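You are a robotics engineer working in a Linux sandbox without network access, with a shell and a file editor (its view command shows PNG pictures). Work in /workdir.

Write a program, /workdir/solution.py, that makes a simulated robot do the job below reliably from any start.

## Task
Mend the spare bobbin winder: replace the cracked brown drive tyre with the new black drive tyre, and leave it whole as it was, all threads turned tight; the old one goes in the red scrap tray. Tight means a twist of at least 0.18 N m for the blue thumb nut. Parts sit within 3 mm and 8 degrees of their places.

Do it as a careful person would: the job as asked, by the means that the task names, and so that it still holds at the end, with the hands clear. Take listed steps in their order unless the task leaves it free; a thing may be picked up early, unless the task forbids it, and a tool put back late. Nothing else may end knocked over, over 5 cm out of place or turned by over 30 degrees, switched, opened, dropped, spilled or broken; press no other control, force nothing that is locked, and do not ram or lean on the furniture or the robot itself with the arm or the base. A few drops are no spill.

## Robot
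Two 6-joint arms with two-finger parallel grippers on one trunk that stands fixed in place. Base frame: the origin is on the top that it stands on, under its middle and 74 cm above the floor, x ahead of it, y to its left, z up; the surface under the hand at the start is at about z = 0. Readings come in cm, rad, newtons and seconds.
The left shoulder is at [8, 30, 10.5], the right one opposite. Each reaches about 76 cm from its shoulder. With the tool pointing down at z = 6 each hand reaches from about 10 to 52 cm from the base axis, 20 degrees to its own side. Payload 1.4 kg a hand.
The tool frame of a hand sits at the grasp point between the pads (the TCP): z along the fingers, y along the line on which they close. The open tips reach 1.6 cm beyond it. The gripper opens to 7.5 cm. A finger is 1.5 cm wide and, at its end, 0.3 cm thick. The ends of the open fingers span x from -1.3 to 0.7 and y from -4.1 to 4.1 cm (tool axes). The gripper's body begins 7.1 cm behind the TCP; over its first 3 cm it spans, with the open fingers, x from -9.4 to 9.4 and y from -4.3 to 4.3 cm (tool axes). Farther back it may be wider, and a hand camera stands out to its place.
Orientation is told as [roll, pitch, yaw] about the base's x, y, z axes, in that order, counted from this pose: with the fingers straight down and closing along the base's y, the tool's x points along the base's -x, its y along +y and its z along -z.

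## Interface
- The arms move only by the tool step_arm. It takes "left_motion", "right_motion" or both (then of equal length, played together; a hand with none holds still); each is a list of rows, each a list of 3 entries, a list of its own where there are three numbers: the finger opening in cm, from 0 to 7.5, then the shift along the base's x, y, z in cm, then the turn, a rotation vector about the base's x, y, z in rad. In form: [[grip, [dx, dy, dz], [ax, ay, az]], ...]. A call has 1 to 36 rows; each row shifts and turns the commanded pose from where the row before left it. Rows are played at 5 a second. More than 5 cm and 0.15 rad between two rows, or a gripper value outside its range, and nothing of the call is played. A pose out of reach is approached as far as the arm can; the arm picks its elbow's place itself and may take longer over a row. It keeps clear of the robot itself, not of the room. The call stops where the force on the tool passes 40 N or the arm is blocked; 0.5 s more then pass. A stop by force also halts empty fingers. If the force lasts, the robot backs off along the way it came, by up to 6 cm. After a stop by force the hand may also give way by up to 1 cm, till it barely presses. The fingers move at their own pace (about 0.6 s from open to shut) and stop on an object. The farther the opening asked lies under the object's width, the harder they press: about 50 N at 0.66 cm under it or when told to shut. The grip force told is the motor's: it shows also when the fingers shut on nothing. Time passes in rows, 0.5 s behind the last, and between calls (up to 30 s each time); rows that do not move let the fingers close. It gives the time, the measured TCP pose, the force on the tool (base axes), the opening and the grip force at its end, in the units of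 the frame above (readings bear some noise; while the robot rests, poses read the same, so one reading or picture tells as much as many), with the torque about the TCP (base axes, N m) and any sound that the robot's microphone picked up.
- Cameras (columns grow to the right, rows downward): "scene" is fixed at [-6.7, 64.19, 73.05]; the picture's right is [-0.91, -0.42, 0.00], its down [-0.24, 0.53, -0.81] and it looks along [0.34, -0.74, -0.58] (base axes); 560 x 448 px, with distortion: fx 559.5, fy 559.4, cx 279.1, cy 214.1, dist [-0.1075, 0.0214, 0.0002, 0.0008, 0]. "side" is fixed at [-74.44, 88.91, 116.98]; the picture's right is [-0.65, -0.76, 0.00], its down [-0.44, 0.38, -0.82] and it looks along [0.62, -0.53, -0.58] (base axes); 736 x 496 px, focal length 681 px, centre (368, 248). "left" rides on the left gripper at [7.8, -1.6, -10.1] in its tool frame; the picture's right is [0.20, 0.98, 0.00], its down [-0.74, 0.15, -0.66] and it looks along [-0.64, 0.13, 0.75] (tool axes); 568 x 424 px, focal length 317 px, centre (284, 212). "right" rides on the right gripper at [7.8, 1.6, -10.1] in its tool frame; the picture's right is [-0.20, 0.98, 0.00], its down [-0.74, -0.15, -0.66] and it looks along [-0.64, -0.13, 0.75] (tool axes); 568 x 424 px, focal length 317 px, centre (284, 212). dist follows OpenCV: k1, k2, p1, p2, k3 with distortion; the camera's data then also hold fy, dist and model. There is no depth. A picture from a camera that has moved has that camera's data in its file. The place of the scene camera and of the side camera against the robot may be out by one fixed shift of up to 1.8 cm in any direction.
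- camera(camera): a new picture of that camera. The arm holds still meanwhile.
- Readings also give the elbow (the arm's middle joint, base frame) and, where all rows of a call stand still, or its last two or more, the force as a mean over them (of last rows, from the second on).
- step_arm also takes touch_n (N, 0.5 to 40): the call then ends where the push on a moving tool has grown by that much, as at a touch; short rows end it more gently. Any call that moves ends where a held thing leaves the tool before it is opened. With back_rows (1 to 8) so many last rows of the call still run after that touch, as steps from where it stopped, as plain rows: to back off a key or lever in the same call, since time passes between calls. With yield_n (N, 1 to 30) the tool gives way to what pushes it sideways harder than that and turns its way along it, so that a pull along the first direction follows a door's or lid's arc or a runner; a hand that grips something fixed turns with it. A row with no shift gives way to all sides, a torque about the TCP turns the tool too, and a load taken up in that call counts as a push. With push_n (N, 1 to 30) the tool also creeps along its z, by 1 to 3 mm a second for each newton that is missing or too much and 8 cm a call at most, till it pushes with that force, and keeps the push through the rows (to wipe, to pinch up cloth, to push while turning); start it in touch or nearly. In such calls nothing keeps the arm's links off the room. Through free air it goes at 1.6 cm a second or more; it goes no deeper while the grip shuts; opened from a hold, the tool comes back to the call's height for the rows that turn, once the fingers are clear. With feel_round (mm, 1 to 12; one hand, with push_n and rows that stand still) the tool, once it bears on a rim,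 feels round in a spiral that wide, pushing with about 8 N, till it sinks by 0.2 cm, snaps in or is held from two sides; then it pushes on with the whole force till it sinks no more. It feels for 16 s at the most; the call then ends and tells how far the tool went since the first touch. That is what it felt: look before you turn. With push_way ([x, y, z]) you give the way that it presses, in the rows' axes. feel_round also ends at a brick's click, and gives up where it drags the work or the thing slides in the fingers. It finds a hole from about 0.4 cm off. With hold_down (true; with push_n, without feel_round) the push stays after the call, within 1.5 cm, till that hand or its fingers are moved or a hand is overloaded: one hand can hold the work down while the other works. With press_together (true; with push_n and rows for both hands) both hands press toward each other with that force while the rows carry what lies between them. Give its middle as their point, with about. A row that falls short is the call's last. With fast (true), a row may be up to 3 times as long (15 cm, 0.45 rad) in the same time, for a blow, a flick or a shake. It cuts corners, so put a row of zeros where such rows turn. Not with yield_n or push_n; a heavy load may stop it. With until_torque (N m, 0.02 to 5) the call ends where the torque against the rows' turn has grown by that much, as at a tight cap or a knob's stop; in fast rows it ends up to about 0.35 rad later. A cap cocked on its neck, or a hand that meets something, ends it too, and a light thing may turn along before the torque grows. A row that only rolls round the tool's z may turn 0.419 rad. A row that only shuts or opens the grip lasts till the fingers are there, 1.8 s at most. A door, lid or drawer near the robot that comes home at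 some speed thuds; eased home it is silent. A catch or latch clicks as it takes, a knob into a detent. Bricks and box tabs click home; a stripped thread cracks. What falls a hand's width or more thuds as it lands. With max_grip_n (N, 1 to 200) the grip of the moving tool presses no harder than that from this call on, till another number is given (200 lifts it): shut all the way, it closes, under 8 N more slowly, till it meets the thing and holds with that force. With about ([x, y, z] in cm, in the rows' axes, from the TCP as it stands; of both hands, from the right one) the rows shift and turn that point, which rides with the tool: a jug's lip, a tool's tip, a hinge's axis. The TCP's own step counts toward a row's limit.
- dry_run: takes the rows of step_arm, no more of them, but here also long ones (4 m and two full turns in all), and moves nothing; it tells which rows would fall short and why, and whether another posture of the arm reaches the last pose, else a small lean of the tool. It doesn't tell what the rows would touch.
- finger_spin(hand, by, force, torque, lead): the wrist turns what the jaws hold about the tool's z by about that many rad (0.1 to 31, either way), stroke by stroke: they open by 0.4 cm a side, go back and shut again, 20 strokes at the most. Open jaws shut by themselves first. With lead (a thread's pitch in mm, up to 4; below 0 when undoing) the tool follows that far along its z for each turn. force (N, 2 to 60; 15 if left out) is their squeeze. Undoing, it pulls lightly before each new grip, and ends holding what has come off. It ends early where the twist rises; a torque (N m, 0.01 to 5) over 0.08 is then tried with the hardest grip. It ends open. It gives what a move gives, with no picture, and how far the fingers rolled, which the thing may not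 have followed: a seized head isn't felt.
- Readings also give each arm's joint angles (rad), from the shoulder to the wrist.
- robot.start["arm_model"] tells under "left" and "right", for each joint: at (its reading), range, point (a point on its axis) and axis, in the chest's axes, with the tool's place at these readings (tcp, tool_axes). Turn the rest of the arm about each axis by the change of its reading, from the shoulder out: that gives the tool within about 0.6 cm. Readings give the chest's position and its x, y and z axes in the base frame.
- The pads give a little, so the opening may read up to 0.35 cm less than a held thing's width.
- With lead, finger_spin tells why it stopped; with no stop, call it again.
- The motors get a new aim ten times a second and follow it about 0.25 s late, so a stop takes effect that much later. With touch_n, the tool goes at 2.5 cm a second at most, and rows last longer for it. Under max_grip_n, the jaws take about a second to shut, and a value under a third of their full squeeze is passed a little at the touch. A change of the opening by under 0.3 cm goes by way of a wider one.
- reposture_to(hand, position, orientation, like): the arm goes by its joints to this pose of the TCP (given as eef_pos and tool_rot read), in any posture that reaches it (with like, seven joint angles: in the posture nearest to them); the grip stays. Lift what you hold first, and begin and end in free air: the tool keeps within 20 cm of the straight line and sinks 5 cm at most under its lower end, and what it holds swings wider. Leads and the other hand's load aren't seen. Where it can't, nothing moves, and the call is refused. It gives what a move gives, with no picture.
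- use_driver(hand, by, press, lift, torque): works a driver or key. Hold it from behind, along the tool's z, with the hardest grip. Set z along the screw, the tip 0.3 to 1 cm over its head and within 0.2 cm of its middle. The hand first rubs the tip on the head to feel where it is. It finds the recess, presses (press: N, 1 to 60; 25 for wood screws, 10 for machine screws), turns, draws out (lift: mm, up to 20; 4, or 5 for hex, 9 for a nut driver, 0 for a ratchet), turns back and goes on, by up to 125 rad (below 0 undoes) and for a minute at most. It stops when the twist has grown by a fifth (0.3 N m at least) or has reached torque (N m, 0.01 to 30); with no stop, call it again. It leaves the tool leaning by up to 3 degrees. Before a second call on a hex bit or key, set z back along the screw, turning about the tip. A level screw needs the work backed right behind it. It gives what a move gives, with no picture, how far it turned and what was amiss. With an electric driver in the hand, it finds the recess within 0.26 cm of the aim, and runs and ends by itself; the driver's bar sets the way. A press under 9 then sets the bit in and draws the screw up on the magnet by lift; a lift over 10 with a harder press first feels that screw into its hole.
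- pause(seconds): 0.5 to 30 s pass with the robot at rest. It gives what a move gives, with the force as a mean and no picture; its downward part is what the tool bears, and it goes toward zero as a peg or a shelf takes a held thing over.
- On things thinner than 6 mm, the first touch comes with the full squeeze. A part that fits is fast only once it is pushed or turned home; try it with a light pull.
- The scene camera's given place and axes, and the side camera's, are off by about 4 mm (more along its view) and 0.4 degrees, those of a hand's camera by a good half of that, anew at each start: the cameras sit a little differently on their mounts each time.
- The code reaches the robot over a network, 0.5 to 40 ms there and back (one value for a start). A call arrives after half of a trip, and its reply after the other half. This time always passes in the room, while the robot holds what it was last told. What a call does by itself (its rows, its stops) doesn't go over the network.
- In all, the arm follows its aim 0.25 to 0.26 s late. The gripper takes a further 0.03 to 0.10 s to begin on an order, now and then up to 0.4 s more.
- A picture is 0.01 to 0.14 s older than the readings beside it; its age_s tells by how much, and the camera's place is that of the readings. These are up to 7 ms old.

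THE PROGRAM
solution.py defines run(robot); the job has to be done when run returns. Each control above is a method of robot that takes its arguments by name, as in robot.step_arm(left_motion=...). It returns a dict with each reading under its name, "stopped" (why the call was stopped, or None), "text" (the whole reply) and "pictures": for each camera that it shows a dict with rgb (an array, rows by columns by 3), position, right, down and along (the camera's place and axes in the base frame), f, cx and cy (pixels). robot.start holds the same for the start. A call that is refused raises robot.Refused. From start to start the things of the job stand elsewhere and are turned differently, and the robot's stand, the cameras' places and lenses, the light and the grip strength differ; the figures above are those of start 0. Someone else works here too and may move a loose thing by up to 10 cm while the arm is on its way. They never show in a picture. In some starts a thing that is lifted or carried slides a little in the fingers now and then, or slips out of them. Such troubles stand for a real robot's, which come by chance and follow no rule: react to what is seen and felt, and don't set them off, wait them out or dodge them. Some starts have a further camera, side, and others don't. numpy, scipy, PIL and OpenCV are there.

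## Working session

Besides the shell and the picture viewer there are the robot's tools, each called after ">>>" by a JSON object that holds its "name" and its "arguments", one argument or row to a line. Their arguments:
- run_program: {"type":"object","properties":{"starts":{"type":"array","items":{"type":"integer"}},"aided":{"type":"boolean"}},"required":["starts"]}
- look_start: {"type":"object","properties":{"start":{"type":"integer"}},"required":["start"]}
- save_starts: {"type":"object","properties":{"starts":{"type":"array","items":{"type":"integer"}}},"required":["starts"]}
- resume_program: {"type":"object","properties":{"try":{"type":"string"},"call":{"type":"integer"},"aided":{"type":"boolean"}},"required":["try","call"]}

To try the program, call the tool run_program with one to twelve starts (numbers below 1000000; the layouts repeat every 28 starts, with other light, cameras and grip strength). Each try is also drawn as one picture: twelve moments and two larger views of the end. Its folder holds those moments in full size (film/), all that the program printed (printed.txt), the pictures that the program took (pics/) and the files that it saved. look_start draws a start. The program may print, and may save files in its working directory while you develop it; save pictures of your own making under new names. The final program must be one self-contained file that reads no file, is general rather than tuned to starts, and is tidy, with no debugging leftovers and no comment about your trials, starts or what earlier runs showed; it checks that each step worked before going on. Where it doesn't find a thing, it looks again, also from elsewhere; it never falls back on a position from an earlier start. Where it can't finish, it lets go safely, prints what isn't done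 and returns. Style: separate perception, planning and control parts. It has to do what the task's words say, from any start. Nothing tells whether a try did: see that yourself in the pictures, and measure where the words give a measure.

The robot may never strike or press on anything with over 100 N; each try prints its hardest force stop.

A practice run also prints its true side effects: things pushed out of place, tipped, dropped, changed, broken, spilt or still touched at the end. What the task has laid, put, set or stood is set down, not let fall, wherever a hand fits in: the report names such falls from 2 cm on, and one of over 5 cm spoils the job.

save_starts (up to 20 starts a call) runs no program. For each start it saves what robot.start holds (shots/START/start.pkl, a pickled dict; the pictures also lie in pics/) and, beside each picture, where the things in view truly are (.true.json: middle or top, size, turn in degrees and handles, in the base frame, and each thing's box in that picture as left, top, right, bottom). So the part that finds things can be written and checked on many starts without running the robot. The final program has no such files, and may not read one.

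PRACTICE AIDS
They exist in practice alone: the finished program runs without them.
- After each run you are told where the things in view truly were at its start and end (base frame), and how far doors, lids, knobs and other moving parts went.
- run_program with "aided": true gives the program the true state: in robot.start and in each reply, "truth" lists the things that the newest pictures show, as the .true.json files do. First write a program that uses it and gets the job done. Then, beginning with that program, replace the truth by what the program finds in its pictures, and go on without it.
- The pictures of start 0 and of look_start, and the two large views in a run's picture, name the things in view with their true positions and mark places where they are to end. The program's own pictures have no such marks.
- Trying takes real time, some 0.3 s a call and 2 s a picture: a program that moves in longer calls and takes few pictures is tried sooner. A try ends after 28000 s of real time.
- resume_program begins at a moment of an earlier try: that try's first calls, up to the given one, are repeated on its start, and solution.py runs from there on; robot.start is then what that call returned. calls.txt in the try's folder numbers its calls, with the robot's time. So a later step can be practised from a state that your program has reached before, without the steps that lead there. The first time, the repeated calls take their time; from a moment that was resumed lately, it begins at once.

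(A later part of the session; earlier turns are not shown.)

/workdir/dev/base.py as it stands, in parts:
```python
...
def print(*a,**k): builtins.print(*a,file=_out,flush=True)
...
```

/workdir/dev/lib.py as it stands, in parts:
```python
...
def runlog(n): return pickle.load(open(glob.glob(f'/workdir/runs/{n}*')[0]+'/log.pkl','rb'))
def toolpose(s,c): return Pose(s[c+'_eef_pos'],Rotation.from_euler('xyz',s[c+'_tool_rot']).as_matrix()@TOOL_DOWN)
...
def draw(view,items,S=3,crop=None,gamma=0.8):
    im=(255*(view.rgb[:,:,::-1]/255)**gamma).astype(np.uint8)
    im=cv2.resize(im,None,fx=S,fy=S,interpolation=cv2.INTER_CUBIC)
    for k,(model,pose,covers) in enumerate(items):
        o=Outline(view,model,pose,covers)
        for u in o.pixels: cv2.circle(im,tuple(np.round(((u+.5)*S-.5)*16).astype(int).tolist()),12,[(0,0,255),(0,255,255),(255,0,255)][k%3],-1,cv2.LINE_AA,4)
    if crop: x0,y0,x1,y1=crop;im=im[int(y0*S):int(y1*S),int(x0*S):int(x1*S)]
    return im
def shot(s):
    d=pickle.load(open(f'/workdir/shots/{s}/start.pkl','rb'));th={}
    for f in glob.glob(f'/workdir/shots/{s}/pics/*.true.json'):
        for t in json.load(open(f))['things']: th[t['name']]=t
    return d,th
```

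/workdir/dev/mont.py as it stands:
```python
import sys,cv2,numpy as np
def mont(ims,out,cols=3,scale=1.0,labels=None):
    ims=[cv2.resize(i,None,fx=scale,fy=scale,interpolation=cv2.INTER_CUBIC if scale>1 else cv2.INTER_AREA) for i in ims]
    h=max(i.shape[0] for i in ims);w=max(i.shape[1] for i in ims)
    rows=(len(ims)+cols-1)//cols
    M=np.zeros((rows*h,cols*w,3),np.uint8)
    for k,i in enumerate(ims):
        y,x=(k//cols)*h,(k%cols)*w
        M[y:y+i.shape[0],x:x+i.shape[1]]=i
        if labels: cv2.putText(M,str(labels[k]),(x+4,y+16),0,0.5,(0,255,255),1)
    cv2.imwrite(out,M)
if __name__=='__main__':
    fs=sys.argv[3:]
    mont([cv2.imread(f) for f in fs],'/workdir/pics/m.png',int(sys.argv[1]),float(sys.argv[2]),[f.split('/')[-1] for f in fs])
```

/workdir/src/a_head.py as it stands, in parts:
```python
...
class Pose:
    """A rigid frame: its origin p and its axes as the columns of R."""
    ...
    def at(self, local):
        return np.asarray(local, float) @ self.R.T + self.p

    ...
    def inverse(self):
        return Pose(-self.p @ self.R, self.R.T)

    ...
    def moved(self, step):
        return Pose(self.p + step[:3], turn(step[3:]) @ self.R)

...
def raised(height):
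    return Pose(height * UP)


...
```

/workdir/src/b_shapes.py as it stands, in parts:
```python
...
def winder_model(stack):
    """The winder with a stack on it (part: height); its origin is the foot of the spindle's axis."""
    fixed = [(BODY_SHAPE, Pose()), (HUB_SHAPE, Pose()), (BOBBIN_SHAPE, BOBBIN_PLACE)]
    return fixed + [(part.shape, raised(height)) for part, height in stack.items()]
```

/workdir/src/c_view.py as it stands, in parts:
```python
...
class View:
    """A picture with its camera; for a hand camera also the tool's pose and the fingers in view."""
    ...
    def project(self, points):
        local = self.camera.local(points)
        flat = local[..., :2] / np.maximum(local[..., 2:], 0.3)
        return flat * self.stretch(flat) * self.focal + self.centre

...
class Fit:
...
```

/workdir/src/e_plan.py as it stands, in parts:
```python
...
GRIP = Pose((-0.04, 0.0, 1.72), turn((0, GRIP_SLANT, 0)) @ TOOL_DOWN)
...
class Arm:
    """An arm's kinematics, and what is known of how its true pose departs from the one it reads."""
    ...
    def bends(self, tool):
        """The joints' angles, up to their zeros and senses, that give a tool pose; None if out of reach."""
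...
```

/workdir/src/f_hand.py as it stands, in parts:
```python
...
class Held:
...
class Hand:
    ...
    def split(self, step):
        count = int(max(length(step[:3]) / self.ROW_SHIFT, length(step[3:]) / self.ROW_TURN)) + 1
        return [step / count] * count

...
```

View /workdir/runs/007_start15/film.png

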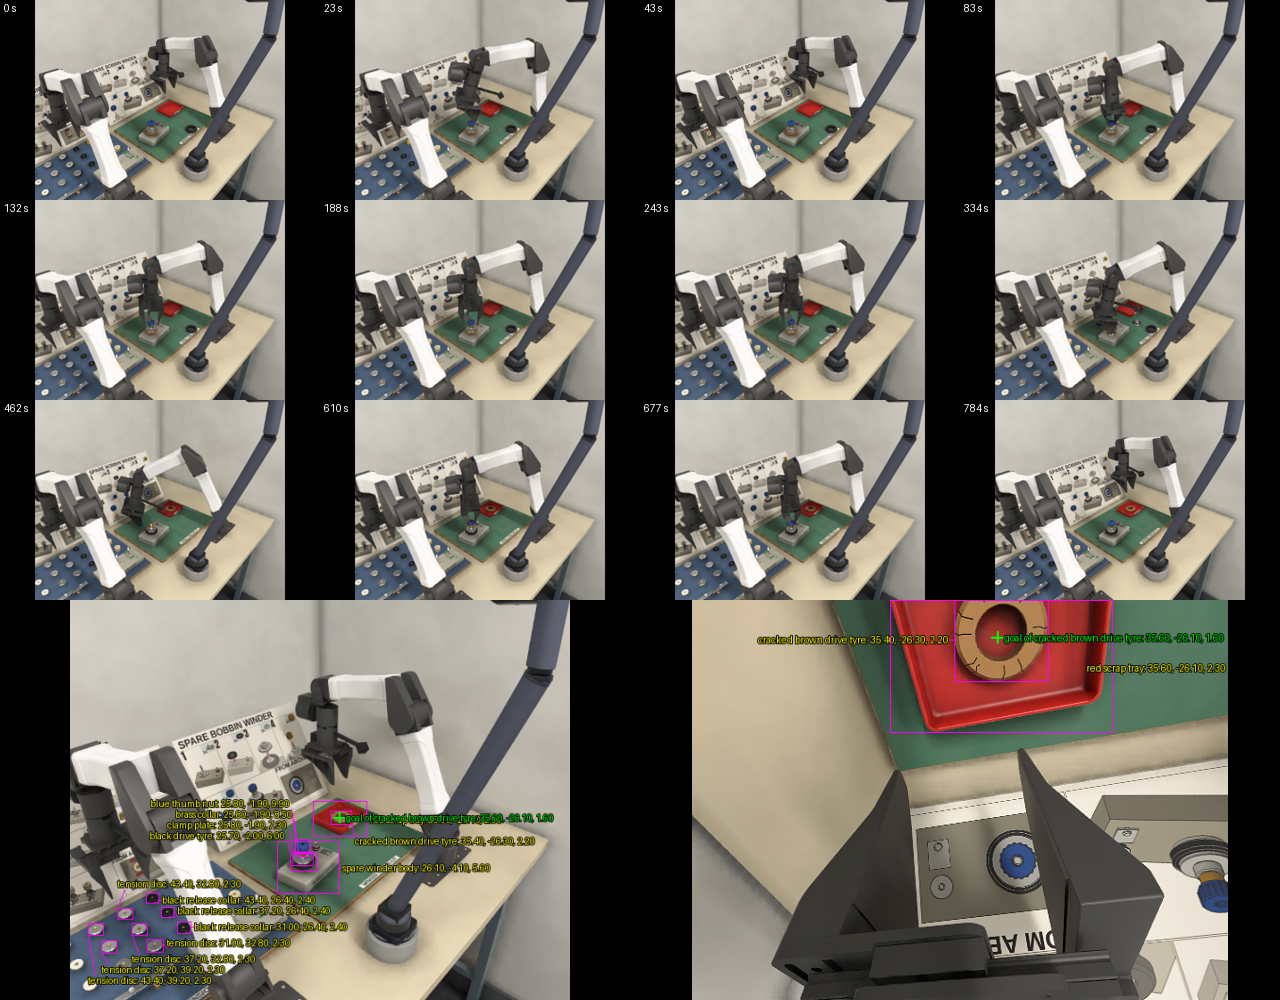

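```bash
cd /workdir; R=runs/007_start15; ls -l --time-style=+%T $R/pics/*.png | awk '{print $6,$7}' | sed 's/runs.*pics.//' | awk 'NR%12==1' | tr '\n' ' '; echo; grep -E '^ *[0-9]+ > ' $R/trace.txt | tr '\n' ';'; echo; awk '$1>=596' $R/trace.txt | grep -v '> relax\|> set_open\|> let_go\|= track' | cut -c1-260
```

```text
00:00:00 000_left.png 00:00:00 026_scene.png 00:00:00 052_right.png 00:00:00 101_right.png 00:00:00 138_right.png 00:00:00 189_right.png 00:00:00 257_right.png 00:00:00 322_right.png 00:00:00 349_right.png 00:00:00 382_right.png 00:00:00 420_right.png 00:00:00 457_right.png 00:00:00 486_right.png 00:00:00 517_right.png 00:00:00 553_right.png 00:00:00 584_right.png 00:00:00 624_right.png 00:00:00 660_right.png 
   0 > survey ;  36 > unscrew R; 184 > park R (R); 198 > take_off R collar; 209 > park R (R); 224 > take_off R plate; 241 > park R (R); 254 > take_off R brown; 269 > scrap R; 283 > grasp_for R black; 283 > pick_up R black; 300 > put_on R black; 327 > pick_up R plate; 343 > put_on R plate; 373 > pick_up R collar; 390 > put_on R collar; 422 > pick_up R nut; 439 > start_nut R; 467 > tighten R;
 596   > close_on R nut <26.01,-2.82,9.16 y-1.43 a-0.000,0.000> 25.00
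 597     . R 1r g0.0 d[0.00,0.00,0.00] r[0.00,0.00,0.00] {'max_grip_n': 25.0} -> [26.24,-2.98,10.99] [0.05,-0.28,2.62] F[1, 1, 1] T[-0.06,0.05,0.01] w3.07/22  right joints allow a turn about the tool's z of: [4.014, -0.175]
 597  > twist R -3.40 [26.01,-2.82,1.20] [0.00,0.00,1.00] 0.12 0.04
 598   . R 36r g0.0 d[-0.30,-0.11,-0.02] r[-0.08,-0.03,-1.21] {'until_torque': 0.22} -> [26.07,-2.89,10.94] [0.06,-0.19,1.43] F[3, 2, -1] T[0.05,0.24,0.10] w3.03/22  right joints allow a turn about the tool's z of: [2.618, -1.571]
 598   TRUE nut[25.8,-1.9,9.9]y43.0t0
 599   . R 36r g0.0 d[-0.21,0.24,-0.02] r[-0.08,-0.03,-1.21] {'until_torque': 0.22} -> [26.01,-2.74,10.91] [-0.02,-0.17,0.23] F[-1, -2, 0] T[0.32,-0.05,0.07] w3.03/22  right joints allow a turn about the tool's z of: [1.396, -2.967]
 599   TRUE nut[25.8,-1.9,9.9]y-27.0t0
 600   . R 29r g0.0 d[0.10,0.24,-0.02] r[-0.07,-0.02,-0.97] {'until_torque': 0.22} -> [26.03,-2.71,10.96] [-0.07,-0.21,-0.73] F[0, 0, 0] T[-0.10,0.16,0.06] w3.03/21  right joints allow a turn about the tool's z of: [0.349, -3.84]
 600   TRUE nut[25.8,-1.9,9.9]y-83.0t0
 600  < twist True
 600  > leave_on_spindle R
 601    . R 1r g0.0 d[0.23,-0.15,0.40] r[-0.01,-0.04,0.03]  -> [26.10,-2.74,10.97] [-0.06,-0.23,-0.72] F[0, -1, -2] T[0.03,0.12,0.01] w3.03/21  right joints allow a turn about the tool's z of: [0.349, -3.84]
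 602     . R 1r g5.5 d[0.00,0.00,0.00] r[0.00,0.00,0.00]  -> [25.92,-2.77,11.40] [-0.07,-0.23,-0.72] F[0, 0, -1] T[0.05,-0.01,0.00] w5.55/0  right joints allow a turn about the tool's z of: [0.349, -3.84]
 602     TRUE nut[25.8,-1.9,9.9]y-82.0t0
 602  > twist R 3.36 [26.01,-2.82,1.20] [0.00,0.00,1.00]
 603   . R 25r g5.5 d[0.19,-0.08,-0.00] r[0.23,0.08,3.35]  -> [25.92,-2.98,11.71] [0.06,-0.31,2.60] F[-1, -1, 0] T[0.03,0.00,-0.01] w5.55/0  right joints allow a turn about the tool's z of: [4.014, -0.175]
 603  < twist True
 603  > measure_nut R
 604   = height_on_spindle nut <26.02,-2.91,1.20 y-1.43 a-0.000,0.000> 7.70 8.90 -> (7.88,0.67)
 604  > grip_on_spindle R nut 2.62
 605   > nudge R [0.54,-0.18,-0.86,-0.02,-0.04,0.00]
 606    . R 1r g5.5 d[0.34,-0.34,-0.74] r[-0.02,-0.04,-0.01]  -> [26.45,-2.91,11.29] [0.05,-0.28,2.61] F[1, 0, 2] T[-0.01,0.03,0.00] w5.55/0  right joints allow a turn about the tool's z of: [3.84, -0.175]
 607   > nudge R [-0.01,-0.20,-0.46,-0.02,-0.01,0.00]
 608    . R 1r g5.5 d[-0.02,-0.17,-0.34] r[-0.01,-0.01,0.00]  -> [26.59,-3.29,10.62] [0.06,-0.26,2.61] F[2, 1, 2] T[0.00,0.05,0.02] w5.55/0  right joints allow a turn about the tool's z of: [3.84, -0.175]
 609   > nudge R [-0.25,0.28,0.21,0.01,0.00,0.00]
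 610    . R 1r g5.5 d[-0.29,0.54,0.78] r[0.03,0.00,0.00]  -> [26.20,-3.10,10.75] [0.06,-0.27,2.61] F[1, 1, 0] T[-0.01,-0.01,0.02] w5.55/0  right joints allow a turn about the tool's z of: [3.84, -0.349]
 611   > nudge R [0.12,0.08,0.13,0.00,-0.01,0.00]
 612    . R 1r g5.5 d[0.33,-0.02,0.13] r[-0.00,-0.02,0.00]  -> [26.30,-3.01,10.87] [0.06,-0.27,2.61] F[0, -1, -1] T[-0.02,-0.02,-0.01] w5.55/0  right joints allow a turn about the tool's z of: [3.84, -0.175]
 613   > close_on R nut <25.98,-2.85,9.08 y-1.43 a-0.000,0.000> 25.00
 614     . R 1r g0.0 d[0.00,0.00,0.00] r[0.00,0.00,0.00] {'max_grip_n': 25.0} -> [26.34,-3.05,11.02] [0.05,-0.27,2.61] F[-1, 0, 0] T[0.21,-0.12,-0.04] w3.07/22  right joints allow a turn about the tool's z of: [3.84, -0.175]
 614  > twist R -3.40 [25.98,-2.85,1.20] [0.00,0.00,1.00] 0.12 0.04
 615   . R 36r g0.0 d[-0.42,-0.21,-0.02] r[-0.08,-0.03,-1.21] {'until_torque': 0.22} -> [26.16,-2.94,10.99] [0.05,-0.17,1.44] F[3, 2, 0] T[-0.02,0.27,0.23] w3.03/25  right joints allow a turn about the tool's z of: [2.618, -1.571]
 615   TRUE new[25.8,-1.9,6.0]y-175.0t0 pl[25.8,-1.9,7.3]y-57.0t0 co[25.8,-1.9,8.5]y-57.0t0 nut[25.8,-1.9,9.9]y-143.0t0
 616   . R 36r g0.0 d[-0.34,0.32,-0.02] r[-0.08,-0.03,-1.21] {'until_torque': 0.22} -> [26.09,-2.78,10.99] [-0.02,-0.15,0.47] F[0, -1, 0] T[0.19,0.06,-0.06] w3.03/26 STOP stopped in row 31 (right hand): the torque grew by the amount asked; the commanded pose i
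 616   TRUE W[26.1,-4.1,5.6]y-81.0t0 new[25.7,-2.0,6.0]y-178.0t0 pl[25.8,-1.9,7.3]y-62.0t0 co[25.8,-1.9,8.5]y-62.0t0 nut[25.8,-1.9,9.9]y165.0t0 tray[35.6,-26.1,1.6]y-88.0tNone
 616  < twist False
 616  > leave_on_spindle R
 617    . R 1r g0.0 d[0.00,0.00,0.00] r[0.00,0.00,0.00]  -> [26.09,-2.78,10.99] [-0.02,-0.15,0.47] F[0, 0, 1] T[0.16,0.04,-0.02] w3.03/26  right joints allow a turn about the tool's z of: [1.571, -2.618]
 618     . R 1r g5.5 d[0.00,0.00,0.00] r[0.00,0.00,0.00]  -> [26.10,-2.79,10.99] [-0.02,-0.15,0.47] F[0, -1, 0] T[0.03,-0.03,-0.03] w5.55/0  right joints allow a turn about the tool's z of: [1.571, -2.618]
 618  > measure_nut R
 619   = height_on_spindle nut <26.25,-2.74,1.20 y-1.45 a0.000,0.000> 7.70 8.90 -> (7.89,0.68)
 620 . R 25r g5.5 d[13.14,-26.77,1.60] r[0.01,0.24,-0.47]  -> [39.11,-29.48,12.67] [0.04,0.07,0.01] F[-2, 2, -1] T[0.02,-0.01,0.00] w5.55/0  right joints allow a turn about the tool's z of: [2.094, -2.094]
```

```bash
cd /workdir; R=runs/007_start15; python - <<'E'
import pickle,numpy as np
L=pickle.load(open('/workdir/runs/007_start15/log.pkl','rb'))
for e in L:
    if e['kind']=='step' and e['n']==616: print(e['reply']['text']); print([k for k in e['reply']])
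for e in L:
    if e['kind']=='step' and 'until_torque' in e['opts']: print(e['n'],len(e['rows']),e['reply']['right_wrist_torque'],e['reply']['right_contact_force'],end=' | ')
E
echo; awk '$1>=390 && $1<=421 || $1>=439 && $1<=467' $R/trace.txt | grep -v '> relax\|> set_open\|> let_go\|^ *[0-9]* *\. ' | sed -E 's/= track <.*-> /W /; s/= track_held .*-> /H /' | cut -c1-120 | tr -s ' ' | paste - - 
```

```text
clock: 776.5
left_eef_pos: [39.64, 31.47, 12.25]
left_tool_rot: [-0.04, 0.071, 0.005]
left_contact_force: [0.3, -0.2, -0.3]
left_wrist_torque: [0.0, 0.01, -0.03]
left_gripper_width: 7.47
left_grip_force: 0.1
left_joint angles: [-0.054, 0.501, 0.0, 1.222, 1.492, 1.534, -0.049]
left_elbow: [20.69, 30.8, 33.68]
right_eef_pos: [26.09, -2.78, 10.99]
right_tool_rot: [-0.024, -0.148, 0.473]
right_contact_force: [-0.2, -0.9, -0.4]
right_wrist_torque: [0.19, 0.06, -0.06]
right_gripper_width: 3.03
right_grip_force: 26.1
right_joint angles: [0.922, 0.291, 0.0, 1.534, 1.192, 1.656, 0.445]
right_elbow: [11.81, -22.41, 35.79]
right joints allow a turn about the tool's z of: [1.571, -2.618]
chest position: [0.03, -0.02, 10.49]
chest axes: [[1.0, 0.0, 0.0], [0.0, 1.0, 0.0], [0.0, 0.0, 1.0]]
stopped in row 31 (right hand): the torque grew by the amount asked; the commanded pose is now the measured one
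['stopped', 'text', 'clock', 'left_eef_pos', 'left_tool_rot', 'left_contact_force', 'left_wrist_torque', 'left_gripper_width', 'left_grip_force', 'left_joint angles', 'left_elbow', 'right_eef_pos', 'right_tool_rot', 'right_contact_force', 'right_wrist_torque', 'right_gripper_width', 'right_grip_force', 'right_joint angles', 'right_elbow', "right joints allow a turn about the tool's z of", 'chest position', 'chest axes', 'stopped in row 31 (right hand)']
462 35 [-0.06, -0.06, 0.04] [-1.0, -1.1, -0.8] | 481 36 [0.26, -0.15, 0.07] [-0.2, -0.5, 0.2] | 490 36 [0.04, 0.02, 0.06] [-1.2, -1.3, -0.3] | 501 36 [-0.09, 0.11, 0.04] [0.0, -1.0, 0.1] | 516 36 [0.28, -0.25, 0.05] [-2.3, -2.8, -0.3] | 531 36 [0.08, -0.02, 0.09] [-0.7, -0.5, 0.3] | 542 36 [-0.15, 0.16, 0.11] [0.1, -0.7, -0.2] | 553 36 [-0.04, 0.03, 0.05] [0.9, 0.0, 0.3] | 554 36 [-0.06, -0.02, 0.09] [-0.4, -1.1, 0.2] | 555 29 [0.12, -0.14, 0.08] [-0.4, -2.6, -0.2] | 570 36 [0.11, 0.2, 0.04] [0.4, 0.3, 0.7] | 571 36 [-0.11, 0.05, 0.03] [-0.5, -1.0, 0.8] | 572 29 [-0.24, 0.17, 0.06] [0.2, -0.6, -0.1] | 587 36 [0.06, 0.04, 0.05] [0.7, 1.0, -0.8] | 588 36 [0.07, 0.03, 0.06] [0.6, -1.7, 0.8] | 589 29 [0.1, -0.11, 0.0] [-0.4, 0.1, -0.8] | 598 36 [0.05, 0.24, 0.1] [2.6, 1.8, -0.7] | 599 36 [0.32, -0.05, 0.07] [-1.4, -1.6, 0.1] | 600 29 [-0.1, 0.16, 0.06] [-0.2, -0.3, 0.2] | 615 36 [-0.02, 0.27, 0.23] [3.4, 1.5, -0.2] | 616 36 [0.19, 0.06, -0.06] [-0.2, -0.9, -0.4] | 
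 390 H <0.01,-0.03,-0.20 y-0.29 a-0.017,0.003>q0.85n75	 390 > put_on R collar
 390 = plan_strokes <26.32,-2.74,1.20 y-1.43 a0.000,0.000> -> (-0.77,2.53)	 390 > bring_over_spindle R 0.93
 390 > travel R <26.30,-2.73,11.70 y0.93 a0.012,0.012>	 391 TRUE co[26.2,-2.5,12.3]y-56.0t2
 391 > centre_over R 9.70 0.93 0.30	 392 H <-0.13,-0.03,-0.19 y-0.29 a-0.042,0.005>q0.83n73
 392 W <26.22,-2.69,1.17 y-1.42 a0.001,0.002>q0.82n477	 392 > nudge R [-0.38,0.48,-0.73,-0.02,0.03,0.02]
 393 TRUE co[25.8,-2.1,11.5]y-56.0t0	 394 H <-0.14,-0.03,-0.17 y-0.29 a-0.052,0.006>q0.81n73
 394 W <26.21,-2.69,1.27 y-1.42 a0.001,-0.001>q0.81n461	 394 < centre_over True
 394 > centre_over R 8.95 0.93 0.04 [0.00,0.00,0.00]	 395 H <-0.15,-0.02,-0.16 y-0.29 a-0.055,0.006>q0.82n73
 395 W <26.22,-2.70,1.20 y-1.42 a-0.000,-0.000>q0.81n461	 395 > nudge R [0.02,0.09,-0.75,-0.01,0.01,0.00]
 396 TRUE co[25.8,-2.0,10.7]y-55.0t1	 397 H <-0.17,-0.02,-0.15 y-0.29 a-0.049,0.008>q0.87n73
 397 W <26.22,-2.69,1.19 y-1.42 a-0.000,0.001>q0.83n435	 397 > nudge R [0.06,-0.02,0.02,0.01,-0.01,-0.00]
 398 TRUE co[25.8,-1.8,10.6]y-55.0t0	 399 H <-0.18,-0.02,-0.14 y-0.29 a-0.047,0.008>q0.87n73
 399 W <26.33,-2.76,1.22 y-1.43 a-0.000,-0.001>q0.83n432	 399 > nudge R [0.02,-0.12,0.14,0.00,-0.00,0.00]
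 401 H <-0.19,-0.02,-0.14 y-0.29 a-0.047,0.008>q0.87n73	 401 W <26.35,-2.78,1.20 y-1.43 a0.000,-0.001>q0.82n433
 401 > nudge R [0.02,-0.12,0.11,0.00,-0.00,-0.00]	 402 TRUE co[25.9,-2.0,11.0]y-55.0t1
 403 H <-0.19,-0.02,-0.12 y-0.29 a-0.051,0.007>q0.83n73	 403 W <26.38,-2.82,1.18 y-1.43 a-0.000,0.001>q0.82n443
 403 > nudge R [-0.03,-0.01,-0.29,-0.01,0.01,0.00]	 404 TRUE co[25.8,-2.1,10.8]y-55.0t0
 405 H <-0.20,-0.02,-0.12 y-0.29 a-0.047,0.007>q0.86n73	 405 W <26.25,-2.68,1.19 y-1.43 a-0.002,0.002>q0.82n435
 405 > nudge R [0.06,0.19,-0.09,0.00,-0.00,-0.00]	 406 TRUE co[25.9,-2.0,10.7]y-56.0t0
 407 H <-0.21,-0.02,-0.12 y-0.29 a-0.043,0.007>q0.85n73	 407 W <26.22,-2.66,1.21 y-1.43 a0.000,0.000>q0.82n432
 407 > nudge R [-0.03,0.05,0.07,0.01,-0.00,0.00]	 408 TRUE co[25.9,-1.9,10.7]y-55.0t0
 408 < centre_over False	 408 > touch_down R 2.90
 408 > nudge R [-0.00,-0.00,-0.25,0.00,0.00,0.00]	 409 TRUE co[25.9,-1.9,10.4]y-55.0t0
 410 TRUE co[25.8,-1.9,10.3]y-55.0t0	 411 TRUE co[25.9,-1.9,10.1]y-55.0t0
 412 TRUE co[25.8,-2.0,9.7]y-55.0t0	 413 TRUE co[25.8,-2.0,9.4]y-55.0t0
 414 TRUE co[25.9,-1.9,9.2]y-55.0t1	 415 TRUE co[25.8,-1.9,8.8]y-55.0t1
 416 TRUE co[25.9,-1.9,8.6]y-55.0t1	 417 < touch_down True
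 418 H <-0.69,0.01,0.03 y-0.29 a0.183,0.013>q0.67n76	 418 W <26.26,-2.67,1.18 y-1.43 a0.003,-0.003>q0.79n420
 418 > leave_on_spindle R	 420 TRUE co[25.9,-1.9,8.6]y-55.0t0
 439 H <-0.10,0.00,0.05 y-0.63 a-0.006,0.014>q0.65n92	 439 > start_nut R
 439 = plan_strokes <26.29,-2.73,1.20 y-1.43 a-0.000,0.000> -> (-0.77,2.53)	 439 > bring_over_spindle R 2.53
 439 > travel R <26.21,-2.67,11.45 y2.53 a0.003,0.015>	 440 TRUE nut[26.2,-1.6,12.0]y-111.0t1
 440 > centre_over R 9.70 2.53 0.30	 441 H <-0.10,-0.02,0.05 y-0.63 a-0.001,0.014>q0.61n93
 441 W <25.89,-3.04,1.21 y-1.43 a0.015,0.014>q0.77n426	 441 > nudge R [-0.51,-0.18,-0.42,-0.01,0.02,0.01]
 442 TRUE nut[25.7,-1.8,11.7]y-110.0t0	 443 H <-0.10,-0.02,0.04 y-0.63 a-0.000,0.018>q0.61n93
 443 W <26.04,-2.86,1.25 y-1.43 a0.002,0.002>q0.76n418	 443 < centre_over True
 443 > centre_over R 8.95 2.53 0.04 [-0.00,0.00,0.00]	 444 H <-0.10,-0.02,0.04 y-0.63 a-0.000,0.020>q0.62n93
 444 W <26.06,-2.84,1.20 y-1.43 a-0.000,0.000>q0.77n418	 444 > nudge R [0.11,-0.06,-0.81,-0.01,-0.00,0.00]
 445 TRUE nut[25.8,-1.9,11.0]y-110.0t0	 446 H <-0.09,-0.03,0.04 y-0.63 a0.001,0.020>q0.61n92
 446 W <26.12,-2.84,1.16 y-1.43 a-0.003,0.002>q0.76n396	 446 > nudge R [-0.02,0.09,-0.17,-0.00,0.00,-0.00]
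 447 TRUE new[25.8,-1.9,6.0]y-174.0t0 pl[25.8,-1.9,7.3]y-56.0t0 nut[25.9,-1.9,10.6]y-110.0t0	 448 H <-0.09,-0.03,0.04 y-0.63 a-0.003,0.025>q0.61n92
 448 W <26.02,-2.82,1.23 y-1.43 a-0.003,0.001>q0.76n381	 448 > nudge R [-0.13,0.10,0.24,0.00,-0.01,-0.00]
 449 TRUE nut[25.8,-1.9,10.7]y-110.0t0	 450 H <-0.09,-0.04,0.04 y-0.63 a-0.006,0.028>q0.60n92
 450 W <26.03,-2.82,1.25 y-1.43 a-0.002,-0.001>q0.75n382	 450 > nudge R [-0.11,0.08,0.21,-0.00,-0.00,-0.00]
 451 TRUE nut[25.8,-1.9,10.8]y-110.0t1	 452 H <-0.09,-0.04,0.04 y-0.63 a-0.007,0.029>q0.60n93
 452 W <25.97,-2.86,1.18 y-1.43 a0.002,0.001>q0.76n389	 452 > nudge R [-0.11,0.07,0.10,-0.00,0.00,0.00]
 453 TRUE nut[25.5,-1.5,11.1]y-110.0t0	 454 H <-0.10,-0.04,0.04 y-0.63 a-0.009,0.030>q0.64n92
 454 W <25.94,-2.88,1.16 y-1.43 a0.004,0.000>q0.75n402	 454 > nudge R [0.19,-0.28,-0.29,-0.01,-0.00,-0.00]
 455 TRUE nut[25.6,-1.7,10.7]y-110.0t1	 456 H <-0.09,-0.04,0.04 y-0.63 a-0.004,0.031>q0.61n93
 456 W <26.19,-2.92,1.21 y-1.43 a-0.005,-0.000>q0.75n396	 456 > nudge R [0.11,-0.15,0.11,0.00,0.00,0.00]
 457 TRUE nut[25.5,-1.7,10.7]y-110.0t0	 457 < centre_over False
 457 > touch_down R 1.20	 457 > nudge R [-0.00,-0.00,-0.25,0.00,0.00,0.00]
 458 TRUE nut[25.6,-1.7,10.7]y-110.0t0	 460 TRUE nut[25.6,-1.7,10.7]y-110.0t1
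 460 < touch_down True	 461 H <-0.09,-0.04,0.04 y-0.63 a-0.007,0.031>q0.62n92
 461 W <26.19,-2.91,1.18 y-1.43 a-0.001,-0.001>q0.74n394	 461 > twist R -3.30 [26.17,-2.92,1.20] [0.00,0.00,1.00] 0.12 0.10
 462 TRUE new[25.9,-1.9,6.0]y-174.0t0 pl[25.9,-1.9,7.3]y-56.0t0 nut[25.9,-1.9,10.6]y62.0t0	 462 < twist True
 463 H <-0.07,-0.04,0.04 y-0.63 a-0.015,0.038>q0.71n91	 463 W <26.62,-2.93,1.11 y-1.43 a-0.019,-0.008>q0.78n416
 463 > nut_is_loose R	 464 > nudge R [0.00,0.00,0.70,0.00,0.00,0.00]
 465 < nut_is_loose False	 465 > leave_on_spindle R
 466 TRUE new[25.8,-1.9,6.0]y-174.0t0	 467 TRUE new[25.9,-1.9,6.0]y-174.0t0
 467 > tighten R	 467 = plan_strokes <26.42,-3.01,1.20 y-1.43 a-0.000,-0.000> -> (-0.78,2.62)
 467 > twist R 3.38 [26.42,-3.01,1.20] [0.00,0.00,1.00]	
```

```bash
cd /workdir; cat > dev/t_joint.py <<'E'
exec(open('/workdir/dev/lib.py').read())
L=runlog(sys.argv[1]); d,_=shot(int(sys.argv[2])); side=sys.argv[3]
arm=Arm(d['arm_model'][side],np.array(d['chest position']))
cmd=toolpose(d,side); prevc=arm.bends(cmd); prevm=prevc
np.set_printoptions(precision=0,formatter={'float':lambda v:f'{v:4.0f}'})
for e in L:
    if e['kind']!='step' or e['side']!=side: continue
    for g,dp,dr in e['rows']: cmd=cmd.moved(np.r_[dp,dr])
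    m=toolpose(e['reply'],side)
    if e['reply']['stopped']: cmd=m
    c=arm.bends(cmd); q=arm.bends(m)
    if int(sys.argv[4])<=e['n']<=int(sys.argv[5]): print(e['n'],len(e['rows']),'dc',1000*(c-prevc),'dm',1000*(q-prevm),'err',1000*(c-q))
    prevc,prevm=c,q
E
python dev/t_joint.py 007 15 right 340 416
```

```text
341 1 dc [   0    0    0    0    0    0] dm [  -1   -1   -1   -1    1    1] err [ -16  -17  -30   30    8   15]
342 4 dc [  -0  -29  -82  107    3    3] dm [  -1  -32  -66  100    2   -1] err [ -15  -14  -45   38    9   19]
344 19 dc [ 469  451 -778  321  132  579] dm [ 463  422 -767  318  127  576] err [ -10   16  -56   40   15   22]
346 1 dc [   3    3   35  -36    7    5] dm [   1    2   14  -24    5    4] err [  -8   17  -35   28   16   23]
349 1 dc [   1  -13   40  -37    4    1] dm [   1   -1   33  -30    4    4] err [  -8    5  -28   22   16   20]
351 1 dc [   0  -15   11  -11   -5  -16] dm [  -1   -1   12  -14   -0   -1] err [  -7   -9  -29   24   12    6]
353 1 dc [   0   -4    0    5   -2   -1] dm [   0   -1   -1    1   -0   -0] err [  -7  -13  -28   27   10    4]
355 1 dc [   0   -1   11  -14    0   -0] dm [  -0   -2   12  -10   -1    0] err [  -7  -12  -29   24   11    4]
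356 1 dc [   0   -1   13  -12    0    0] dm [   1   -1   13  -15    0    1] err [  -8  -11  -29   27   10    3]
357 1 dc [   0   -0   12  -12    0    0] dm [   1   -0    8   -7   -0   -1] err [  -9  -11  -24   22   11    4]
358 1 dc [   0   -0   12  -12    0    0] dm [   0    0   11  -11    0    0] err [  -9  -11  -23   21   11    4]
359 1 dc [   0   -0   12  -12    0    0] dm [   0    0   12  -12   -0   -0] err [  -9  -12  -23   22   11    5]
360 1 dc [   0    0   12  -12    0    0] dm [   1    0   10  -12   -1   -1] err [ -10  -12  -22   22   12    5]
361 1 dc [   0    0   12  -12    0    0] dm [  -3    1   16  -16    1    1] err [  -7  -12  -26   26   11    4]
362 1 dc [   0    0   12  -12    0    0] dm [  -0   -1   12  -13    0    0] err [  -7  -11  -26   27   11    4]
363 1 dc [   0    0   11  -12    0    0] dm [   1    1    9   -9   -0   -1] err [  -8  -11  -24   25   11    5]
364 1 dc [   0    1   11  -12    0    0] dm [  -0    0   13  -15    0    0] err [  -8  -11  -26   29   11    5]
365 1 dc [   0    1   11  -12    0    0] dm [   1   -2   10  -10   -0   -1] err [  -8   -9  -25   27   11    5]
366 1 dc [   0    1   11  -12    0    0] dm [  -1    1    6   -7    0    1] err [  -8   -9  -20   23   11    5]
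367 1 dc [   0    1   11  -12    0    0] dm [   0   -1    8  -10   -1   -1] err [  -8   -7  -17   21   12    6]
368 1 dc [   0    1   11  -12    0    0] dm [  -1   -0    2   -3    2    3] err [  -7   -6   -9   12   10    3]
370 1 dc [  -7   -0  -27   21   -2   11] dm [  -2    0   -1    0   -2   -1] err [ -12   -6  -36   32   10   15]
371 1 dc [   0    0    0    0    0    0] dm [   0   -2    2   -3   -0   -0] err [ -13   -4  -38   34   10   15]
372 5 dc [   6   10 -198  203  -14   -4] dm [   1    1 -183  196   -9    3] err [  -7    5  -53   42    4    7]
374 16 dc [-438   41  178 -222  -47 -204] dm [-432   30  155 -208  -42 -196] err [ -13   16  -30   28   -1   -1]
376 5 dc [  -7   37   99 -118   -1    0] dm [  -7   42   92 -115   -4   -5] err [ -13   11  -24   24    3    5]
378 1 dc [  -3   19   10  -18   -4   -4] dm [  -3   18    9  -19   -2   -2] err [ -13   11  -23   25    1    3]
381 1 dc [   1   10   24  -31   -2   -2] dm [  -1   16   21  -31    1    1] err [ -11    5  -20   25   -3    0]
383 1 dc [   0    3    6   -9   -0   -0] dm [   1    5    1   -3   -2   -1] err [ -12    3  -14   18   -1    2]
384 1 dc [   0    4    8  -11    0    0] dm [  -1    2    2   -5    0    1] err [ -12    4   -9   12   -1    1]
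385 1 dc [   0    4    7  -11    0    0] dm [   0    0    0   -0    0    0] err [ -12    8   -2    1   -1    1]
386 1 dc [   3  -13  -30   28   11   11] dm [   0   -2    1   -0    2   -0] err [  -9   -4  -32   29    8   12]
388 1 dc [   0    0    0    0    0    0] dm [   0    0   -0    0    1    5] err [  -9   -4  -32   29    8    8]
389 4 dc [   1  -24  -71   94    3    4] dm [   2  -16  -57   88    1    0] err [ -10  -12  -45   34    9   12]
391 18 dc [ 442  -58 -241  313   36  186] dm [ 437  -82 -242  312   31  184] err [  -5   12  -44   35   15   14]
393 1 dc [  12   39  -21   15   10    4] dm [  10   33  -14   12   10    2] err [  -3   18  -51   38   15   16]
396 1 dc [   0   17   23  -17    3    4] dm [   3   24   -0   -3    3    6] err [  -6   11  -28   24   15   13]
398 1 dc [ -11  -34   14  -15    2  -15] dm [  -5   -6   11  -16    2   -2] err [ -12  -17  -26   25   16    1]
400 1 dc [  -3   -8    5   -1    1   16] dm [  -2   -1    0   -0    4    7] err [ -13  -24  -22   24   13   10]
402 1 dc [  -2   -8    5   -3  -14  -14] dm [  -4  -17    8   -6   -1   -5] err [ -10  -15  -24   27    0    1]
404 1 dc [  10   37  -22   16   -3   15] dm [   7    7   -1    8   -5    2] err [  -7   14  -44   35    3   14]
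406 1 dc [   2    4   -1  -14   -1  -18] dm [   2    6   -2   -5   -5   -9] err [  -8   12  -44   26    7    6]
408 1 dc [  -2  -27   19   -5   16   16] dm [  -2   -3    2   -5    8    9] err [  -7  -12  -27   26   15   13]
409 1 dc [  -0   -1   11  -10    0    0] dm [   0   -1   12   -9   -0   -0] err [  -7  -12  -28   25   15   13]
410 1 dc [   0   -1   13  -12    0    0] dm [   0   -5   12  -12    0   -0] err [  -7   -8  -27   25   15   13]
411 1 dc [   0   -0   12  -12    0    0] dm [   1    0    6   -8   -0   -1] err [  -8   -9  -21   20   15   14]
412 1 dc [   0   -0   12  -12    0    0] dm [  -0   -1   17  -15    0    0] err [  -8   -8  -26   23   15   13]
413 1 dc [   0   -0   12  -12    0    0] dm [   1   -1   14  -14   -0   -1] err [  -9   -7  -28   25   15   14]
414 1 dc [   0    0   12  -12    0    0] dm [   0    0    8  -11    0   -0] err [  -9   -7  -24   24   15   14]
415 1 dc [   0    0   12  -12    0    0] dm [  -1   -1   15  -15    0    1] err [  -8   -6  -28   27   15   13]
416 1 dc [   0    0   12  -12    0    0] dm [   1    0    9  -12   -0   -1] err [  -9   -6  -25   28   15   15]
```

```bash
cd /workdir; cat >> dev/lib.py <<'E'
def unplain(x):
    if isinstance(x,tuple) and x and isinstance(x[0],str):
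        if x[0]=='Pose': return Pose(x[1],x[2])
        if x[0]=='Fit': return Fit(unplain(x[1]),x[2],x[3])
        if x[0]=='Held': return Held(unplain(x[1]),unplain(x[2]))
        if x[0]=='Name': return globals().get(x[1])
        if x[0]=='Dict': return {unplain(k):unplain(v) for k,v in x[1]}
    if isinstance(x,list): return [unplain(v) for v in x]
    return x
class Run:
    def __init__(s,n):
        s.dir=glob.glob(f'/workdir/runs/{int(n):03d}_*')[0]; s.log=pickle.load(open(s.dir+'/log.pkl','rb'))
        calls=[int(l.split()[0]) for l in open(s.dir+'/calls.txt') if l.split()[-1]=='camera']
        files=[f for f in sorted(glob.glob(s.dir+'/pics/*.png'),key=lambda f:int(f.split('/')[-1].split('_')[0])) if '/000_' not in f]
        if len(calls)!=len(files): print('count mismatch',len(calls),len(files))
        s.files=dict(zip(calls,files))
    def events(s,kind=None,n=None): return [e for e in s.log if e['kind']!='step' and (kind is None or e['kind']==kind) and (n is None or e['n']==n)]
    def image(s,n): return cv2.imread(s.files[n])
    def view(s,e):
        if not isinstance(e,dict): e=s.events(n=e)[0]
        f=s.files[e['n']]; p=json.load(open(f[:-4]+'.json')); p['rgb']=cv2.imread(f)[:,:,::-1]
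        v=View(p,e['tool'] and Pose(*e['tool']),e['opening']); v.camera=Pose(*e['camera']); return v
    def items(s,n):
        out=[]
        v=s.view(n)
        for e in s.events(n=n):
            a,r=unplain(e['args']),unplain(e['result']); fix=v.camera@Pose(*e['camera']).inverse()
            if r is None: continue
            if e['kind']=='track': out.append((a[0],fix@r.pose,a[4] if len(a)>4 else ()))
            if e['kind']=='track_held': out.append(([(a[0].part.shape,Pose())],v.tool@GRIP@r.pose,()))
            if e['kind']=='acquire_part': out.append(([(a[0].shape,Pose())],fix@r,()))
            if e['kind']=='acquire_winder': out.append((winder_model(a[0]),fix@r,()))
            if e['kind']=='height_on_spindle': out.append(([(a[0].shape,Pose())],fix@a[1]@raised(r[0]),()))
        return v,out
    def overlay(s,n,S=3,half=80,plain=False):
        if not s.events(n=n): return cv2.resize(s.image(n),None,fx=2*half*S/568,fy=2*half*S/568,interpolation=cv2.INTER_AREA)
        v,items=s.items(n)
        if not items or half>200: return draw(v,items,S)
        m,p,_=items[0]; c=v.project(p.at((0,0,6.5 if len(m)>1 else 0.3)))
        c=np.clip(c,half,np.array(v.rgb.shape[1::-1])-half)
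        return draw(v,[] if plain else items,S,(c[0]-half,c[1]-half,c[0]+half,c[1]+half))
E
cat > dev/ov.py <<'E'
exec(open('/workdir/dev/lib.py').read())
# ov.py cols S half run:n run:n ...   (n followed by p: no overlay)
cols,S,half=int(sys.argv[1]),float(sys.argv[2]),int(sys.argv[3]); ims=[]; R={}
for a in sys.argv[4:]:
    r,n=a.split(':'); r=R.setdefault(r,None) or Run(r); k=int(n.rstrip('p')); k=min(r.files,key=lambda c:abs(c-k))
    ims.append(r.overlay(k,S,half,n.endswith('p')))
mont(ims,'/workdir/pics/m.png',cols,1.0,sys.argv[4:])
E
cat runs/007_start15/pics/052_right.json; python dev/ov.py 4 3 60 7:397 7:349 7:446 7:204 7:397p 7:349p 7:446p 7:387
```

```text
{"position": [20.54, 5.44, 19.14], "right": [0.8257, 0.5641, -0.0017], "down": [0.3416, -0.4978, 0.7972], "along": [0.4489, -0.6589, -0.6037], "f": 317.0, "cx": 284.0, "cy": 212.0, "age_s": 0.021}
```

View /workdir/pics/m.png

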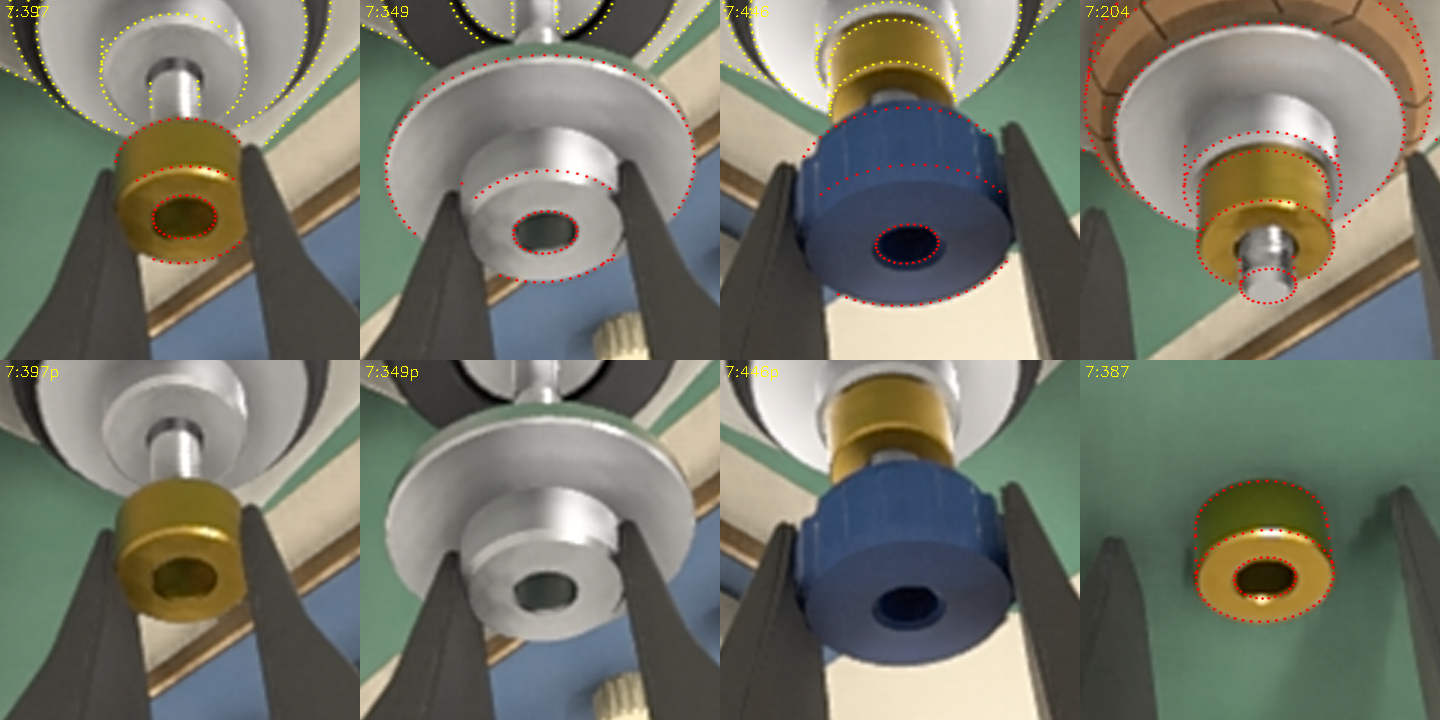

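```bash
cd /workdir; cat dev/scal.py; cat dev/wcal.py
```

```text
"""shape calibration: items = list of (view, model, pose, covers, spread)"""
from lib import *
def calib(items,shapes,body=None,fixed=(),iters=4,sd=0.05):
    keys=[(s,k,a) for s in shapes for k in range(len(s.rims)) for a in (0,1)]+([(body,k,0) for k in range(6)] if body else [])
    K=len(keys);tot=np.zeros(K);items=[list(i) for i in items];exp=[i[2] for i in items]
    for it in range(iters):
        H=np.diag([1/(1e-4 if key in fixed else (0.2 if key[0] is body else sd))**2 for key in keys]);g=-H@tot;qs=[]
        for item,e in zip(items,exp):
            v,model,pose,covers,sp=item
            f=fit_outline([(v,model,covers)],e,sp,pose,1);item[2]=pose=f.pose;qs.append(f.quality)
            o=Outline(v,model,pose,covers)
            if len(o)<20: continue
            off,vo=o.edges_near(4,3);w=vo*np.exp(-.5*(off/(1.8 if it<2 else 1.2))**2);b=w.argmax(1);gp=off[np.arange(len(o)),b];W=w.max(1)*o.weights/2
            J=o.motion(pose.p);Js=np.zeros((len(o),K))
            for s,seat in model:
                fr=pose@seat;loc=fr.local(o.points);Jl=J[:,:3]@fr.R;r=np.hypot(loc[:,0],loc[:,1])
                for j,(s2,k,a) in enumerate(keys):
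                    if s2 is not s: continue
                    if s is body:
                        d=loc-s.middle;ex=np.maximum(np.abs(d)-(s.half-s.rounding),0);m=np.abs(np.linalg.norm(ex,axis=1)-s.rounding)<1e-6;on=(ex>1e-9)&m[:,None];sg=np.sign(d)
                        Js[:,j]=[Jl[:,0]*on[:,0]*(sg[:,0]>0),Jl[:,0]*on[:,0]*(sg[:,0]<0),Jl[:,1]*on[:,1]*sg[:,1],Jl[:,2]*on[:,2]*(sg[:,2]>0),Jl[:,2]*on[:,2]*(sg[:,2]<0),np.sum(Jl*on*sg*(ex/s.rounding-1),1)][k]
                    else:
                        m=(np.abs(r-s.rims[k][0])<1e-6)&(np.abs(loc[:,2]-s.rims[k][1])<1e-6)
                        Js[:,j]=m*(Jl[:,2] if a else np.sum(Jl[:,:2]*loc[:,:2],1)/np.maximum(r,1e-6))
            J=np.c_[J,Js];A=J.T@(J*W[:,None]);b=J.T@(gp*W);A[:6,:6]+=np.diag(1/sp**2);b[:6]+=pose.step_to(e)/sp**2
            Q=A[6:,:6]@np.linalg.inv(A[:6,:6]);H+=A[6:,6:]-Q@A[:6,6:];g+=b[6:]-Q@b[:6]
        x=np.linalg.solve(H,g);tot+=x;print('q',np.mean(qs).round(3),np.min(qs).round(3))
        for (s,k,a),dx in zip(keys,x):
            if s is body:
                if k<5:
                    ax,sg=[(0,1),(0,-1),(1,0),(2,1),(2,-1)][k]
                    if sg: s.middle[ax]+=dx/2;s.half[ax]+=sg*dx/2
                    else: s.half[ax]+=dx
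                else: s.rounding+=dx
            else: rim=list(s.rims[k]);rim[a]+=dx;s.rims[k]=tuple(rim)
    for s in shapes: print([tuple(round(float(a),3) for a in r) for r in s.rims])
    if body: print('body',body.middle.round(3).tolist(),(2*body.half).round(3).tolist(),body.rounding)
    return items
from lib import *
Z=lambda z:Pose((0,0,z))
def stack(n): return [(BODY_SHAPE,Z(0)),(HUB_SHAPE,Z(0))]+[(TYRE_SHAPE,Z(4.2)),(PLATE_SHAPE,Z(5.4)),(COLLAR_SHAPE,Z(6.8)),(NUT_SHAPE,Z(7.9))][:n]
def fmount(es):
    sc=[]
    for tag,c,r in es:
        v=View(r['pictures'][c]);T=toolpose(r['state'],c);v.camera=T.inverse()@v.camera;v.camera.p=np.array([7.81,1.62 if c=='right' else -1.62,-10.03]);sc.append((v,[(Fingers(r['state'][c+'_gripper_width']),Pose())],()))
    f=fit_outline(sc,Pose(),spread_of(.2,.2,.003,.003),reach=8);return f.pose.inverse()@v.camera
def mk(e,m):
    v=oldview(e);v.camera=v.tool@m;return v
def data():
    D=[]
    L=runlog('006');W=Pose((25.9,-1.9,1.2),turn([0,0,np.radians(-80)]))
    for k in (0,24):
        m=fmount(L[k:k+4]);D+=[(mk(e,m),4,W,e[0]) for e in L[k+5:k+24]]
    L=runlog('005');W=Pose((33.5,-6,1.2),turn([0,0,np.radians(-98)]));m=fmount([L[1],L[30]])
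    D+=[(mk(L[i],m),n,W,L[i][0]) for i,n in ((5,2),(6,2),(14,1),(15,1),(24,0),(25,0),(26,0),(27,0))]
    return D
sp=spread_of(1,.5,.06,.06)
if __name__=='__main__':
  ims=[]
  for i,(v,n,W,tag) in enumerate(data()):
    t=time.time();p=slide_outline(v,stack(n),W,1.5);f=fit_outline([(v,stack(n),())],W,sp,p,6)
    print(i,tag,'top',f.pose.at((0,0,8.7))-W.at((0,0,8.7)),'rot',np.degrees(W.step_to(f.pose)[3:]),round(f.quality,2),f.samples,round(time.time()-t,2))
    if i in (0,25,38,41,43,44): ims.append(draw(v,[(stack(n),f.pose,())],2,(130,0,420,250)))
  mont(ims,'/workdir/pics/m.png',3)
```

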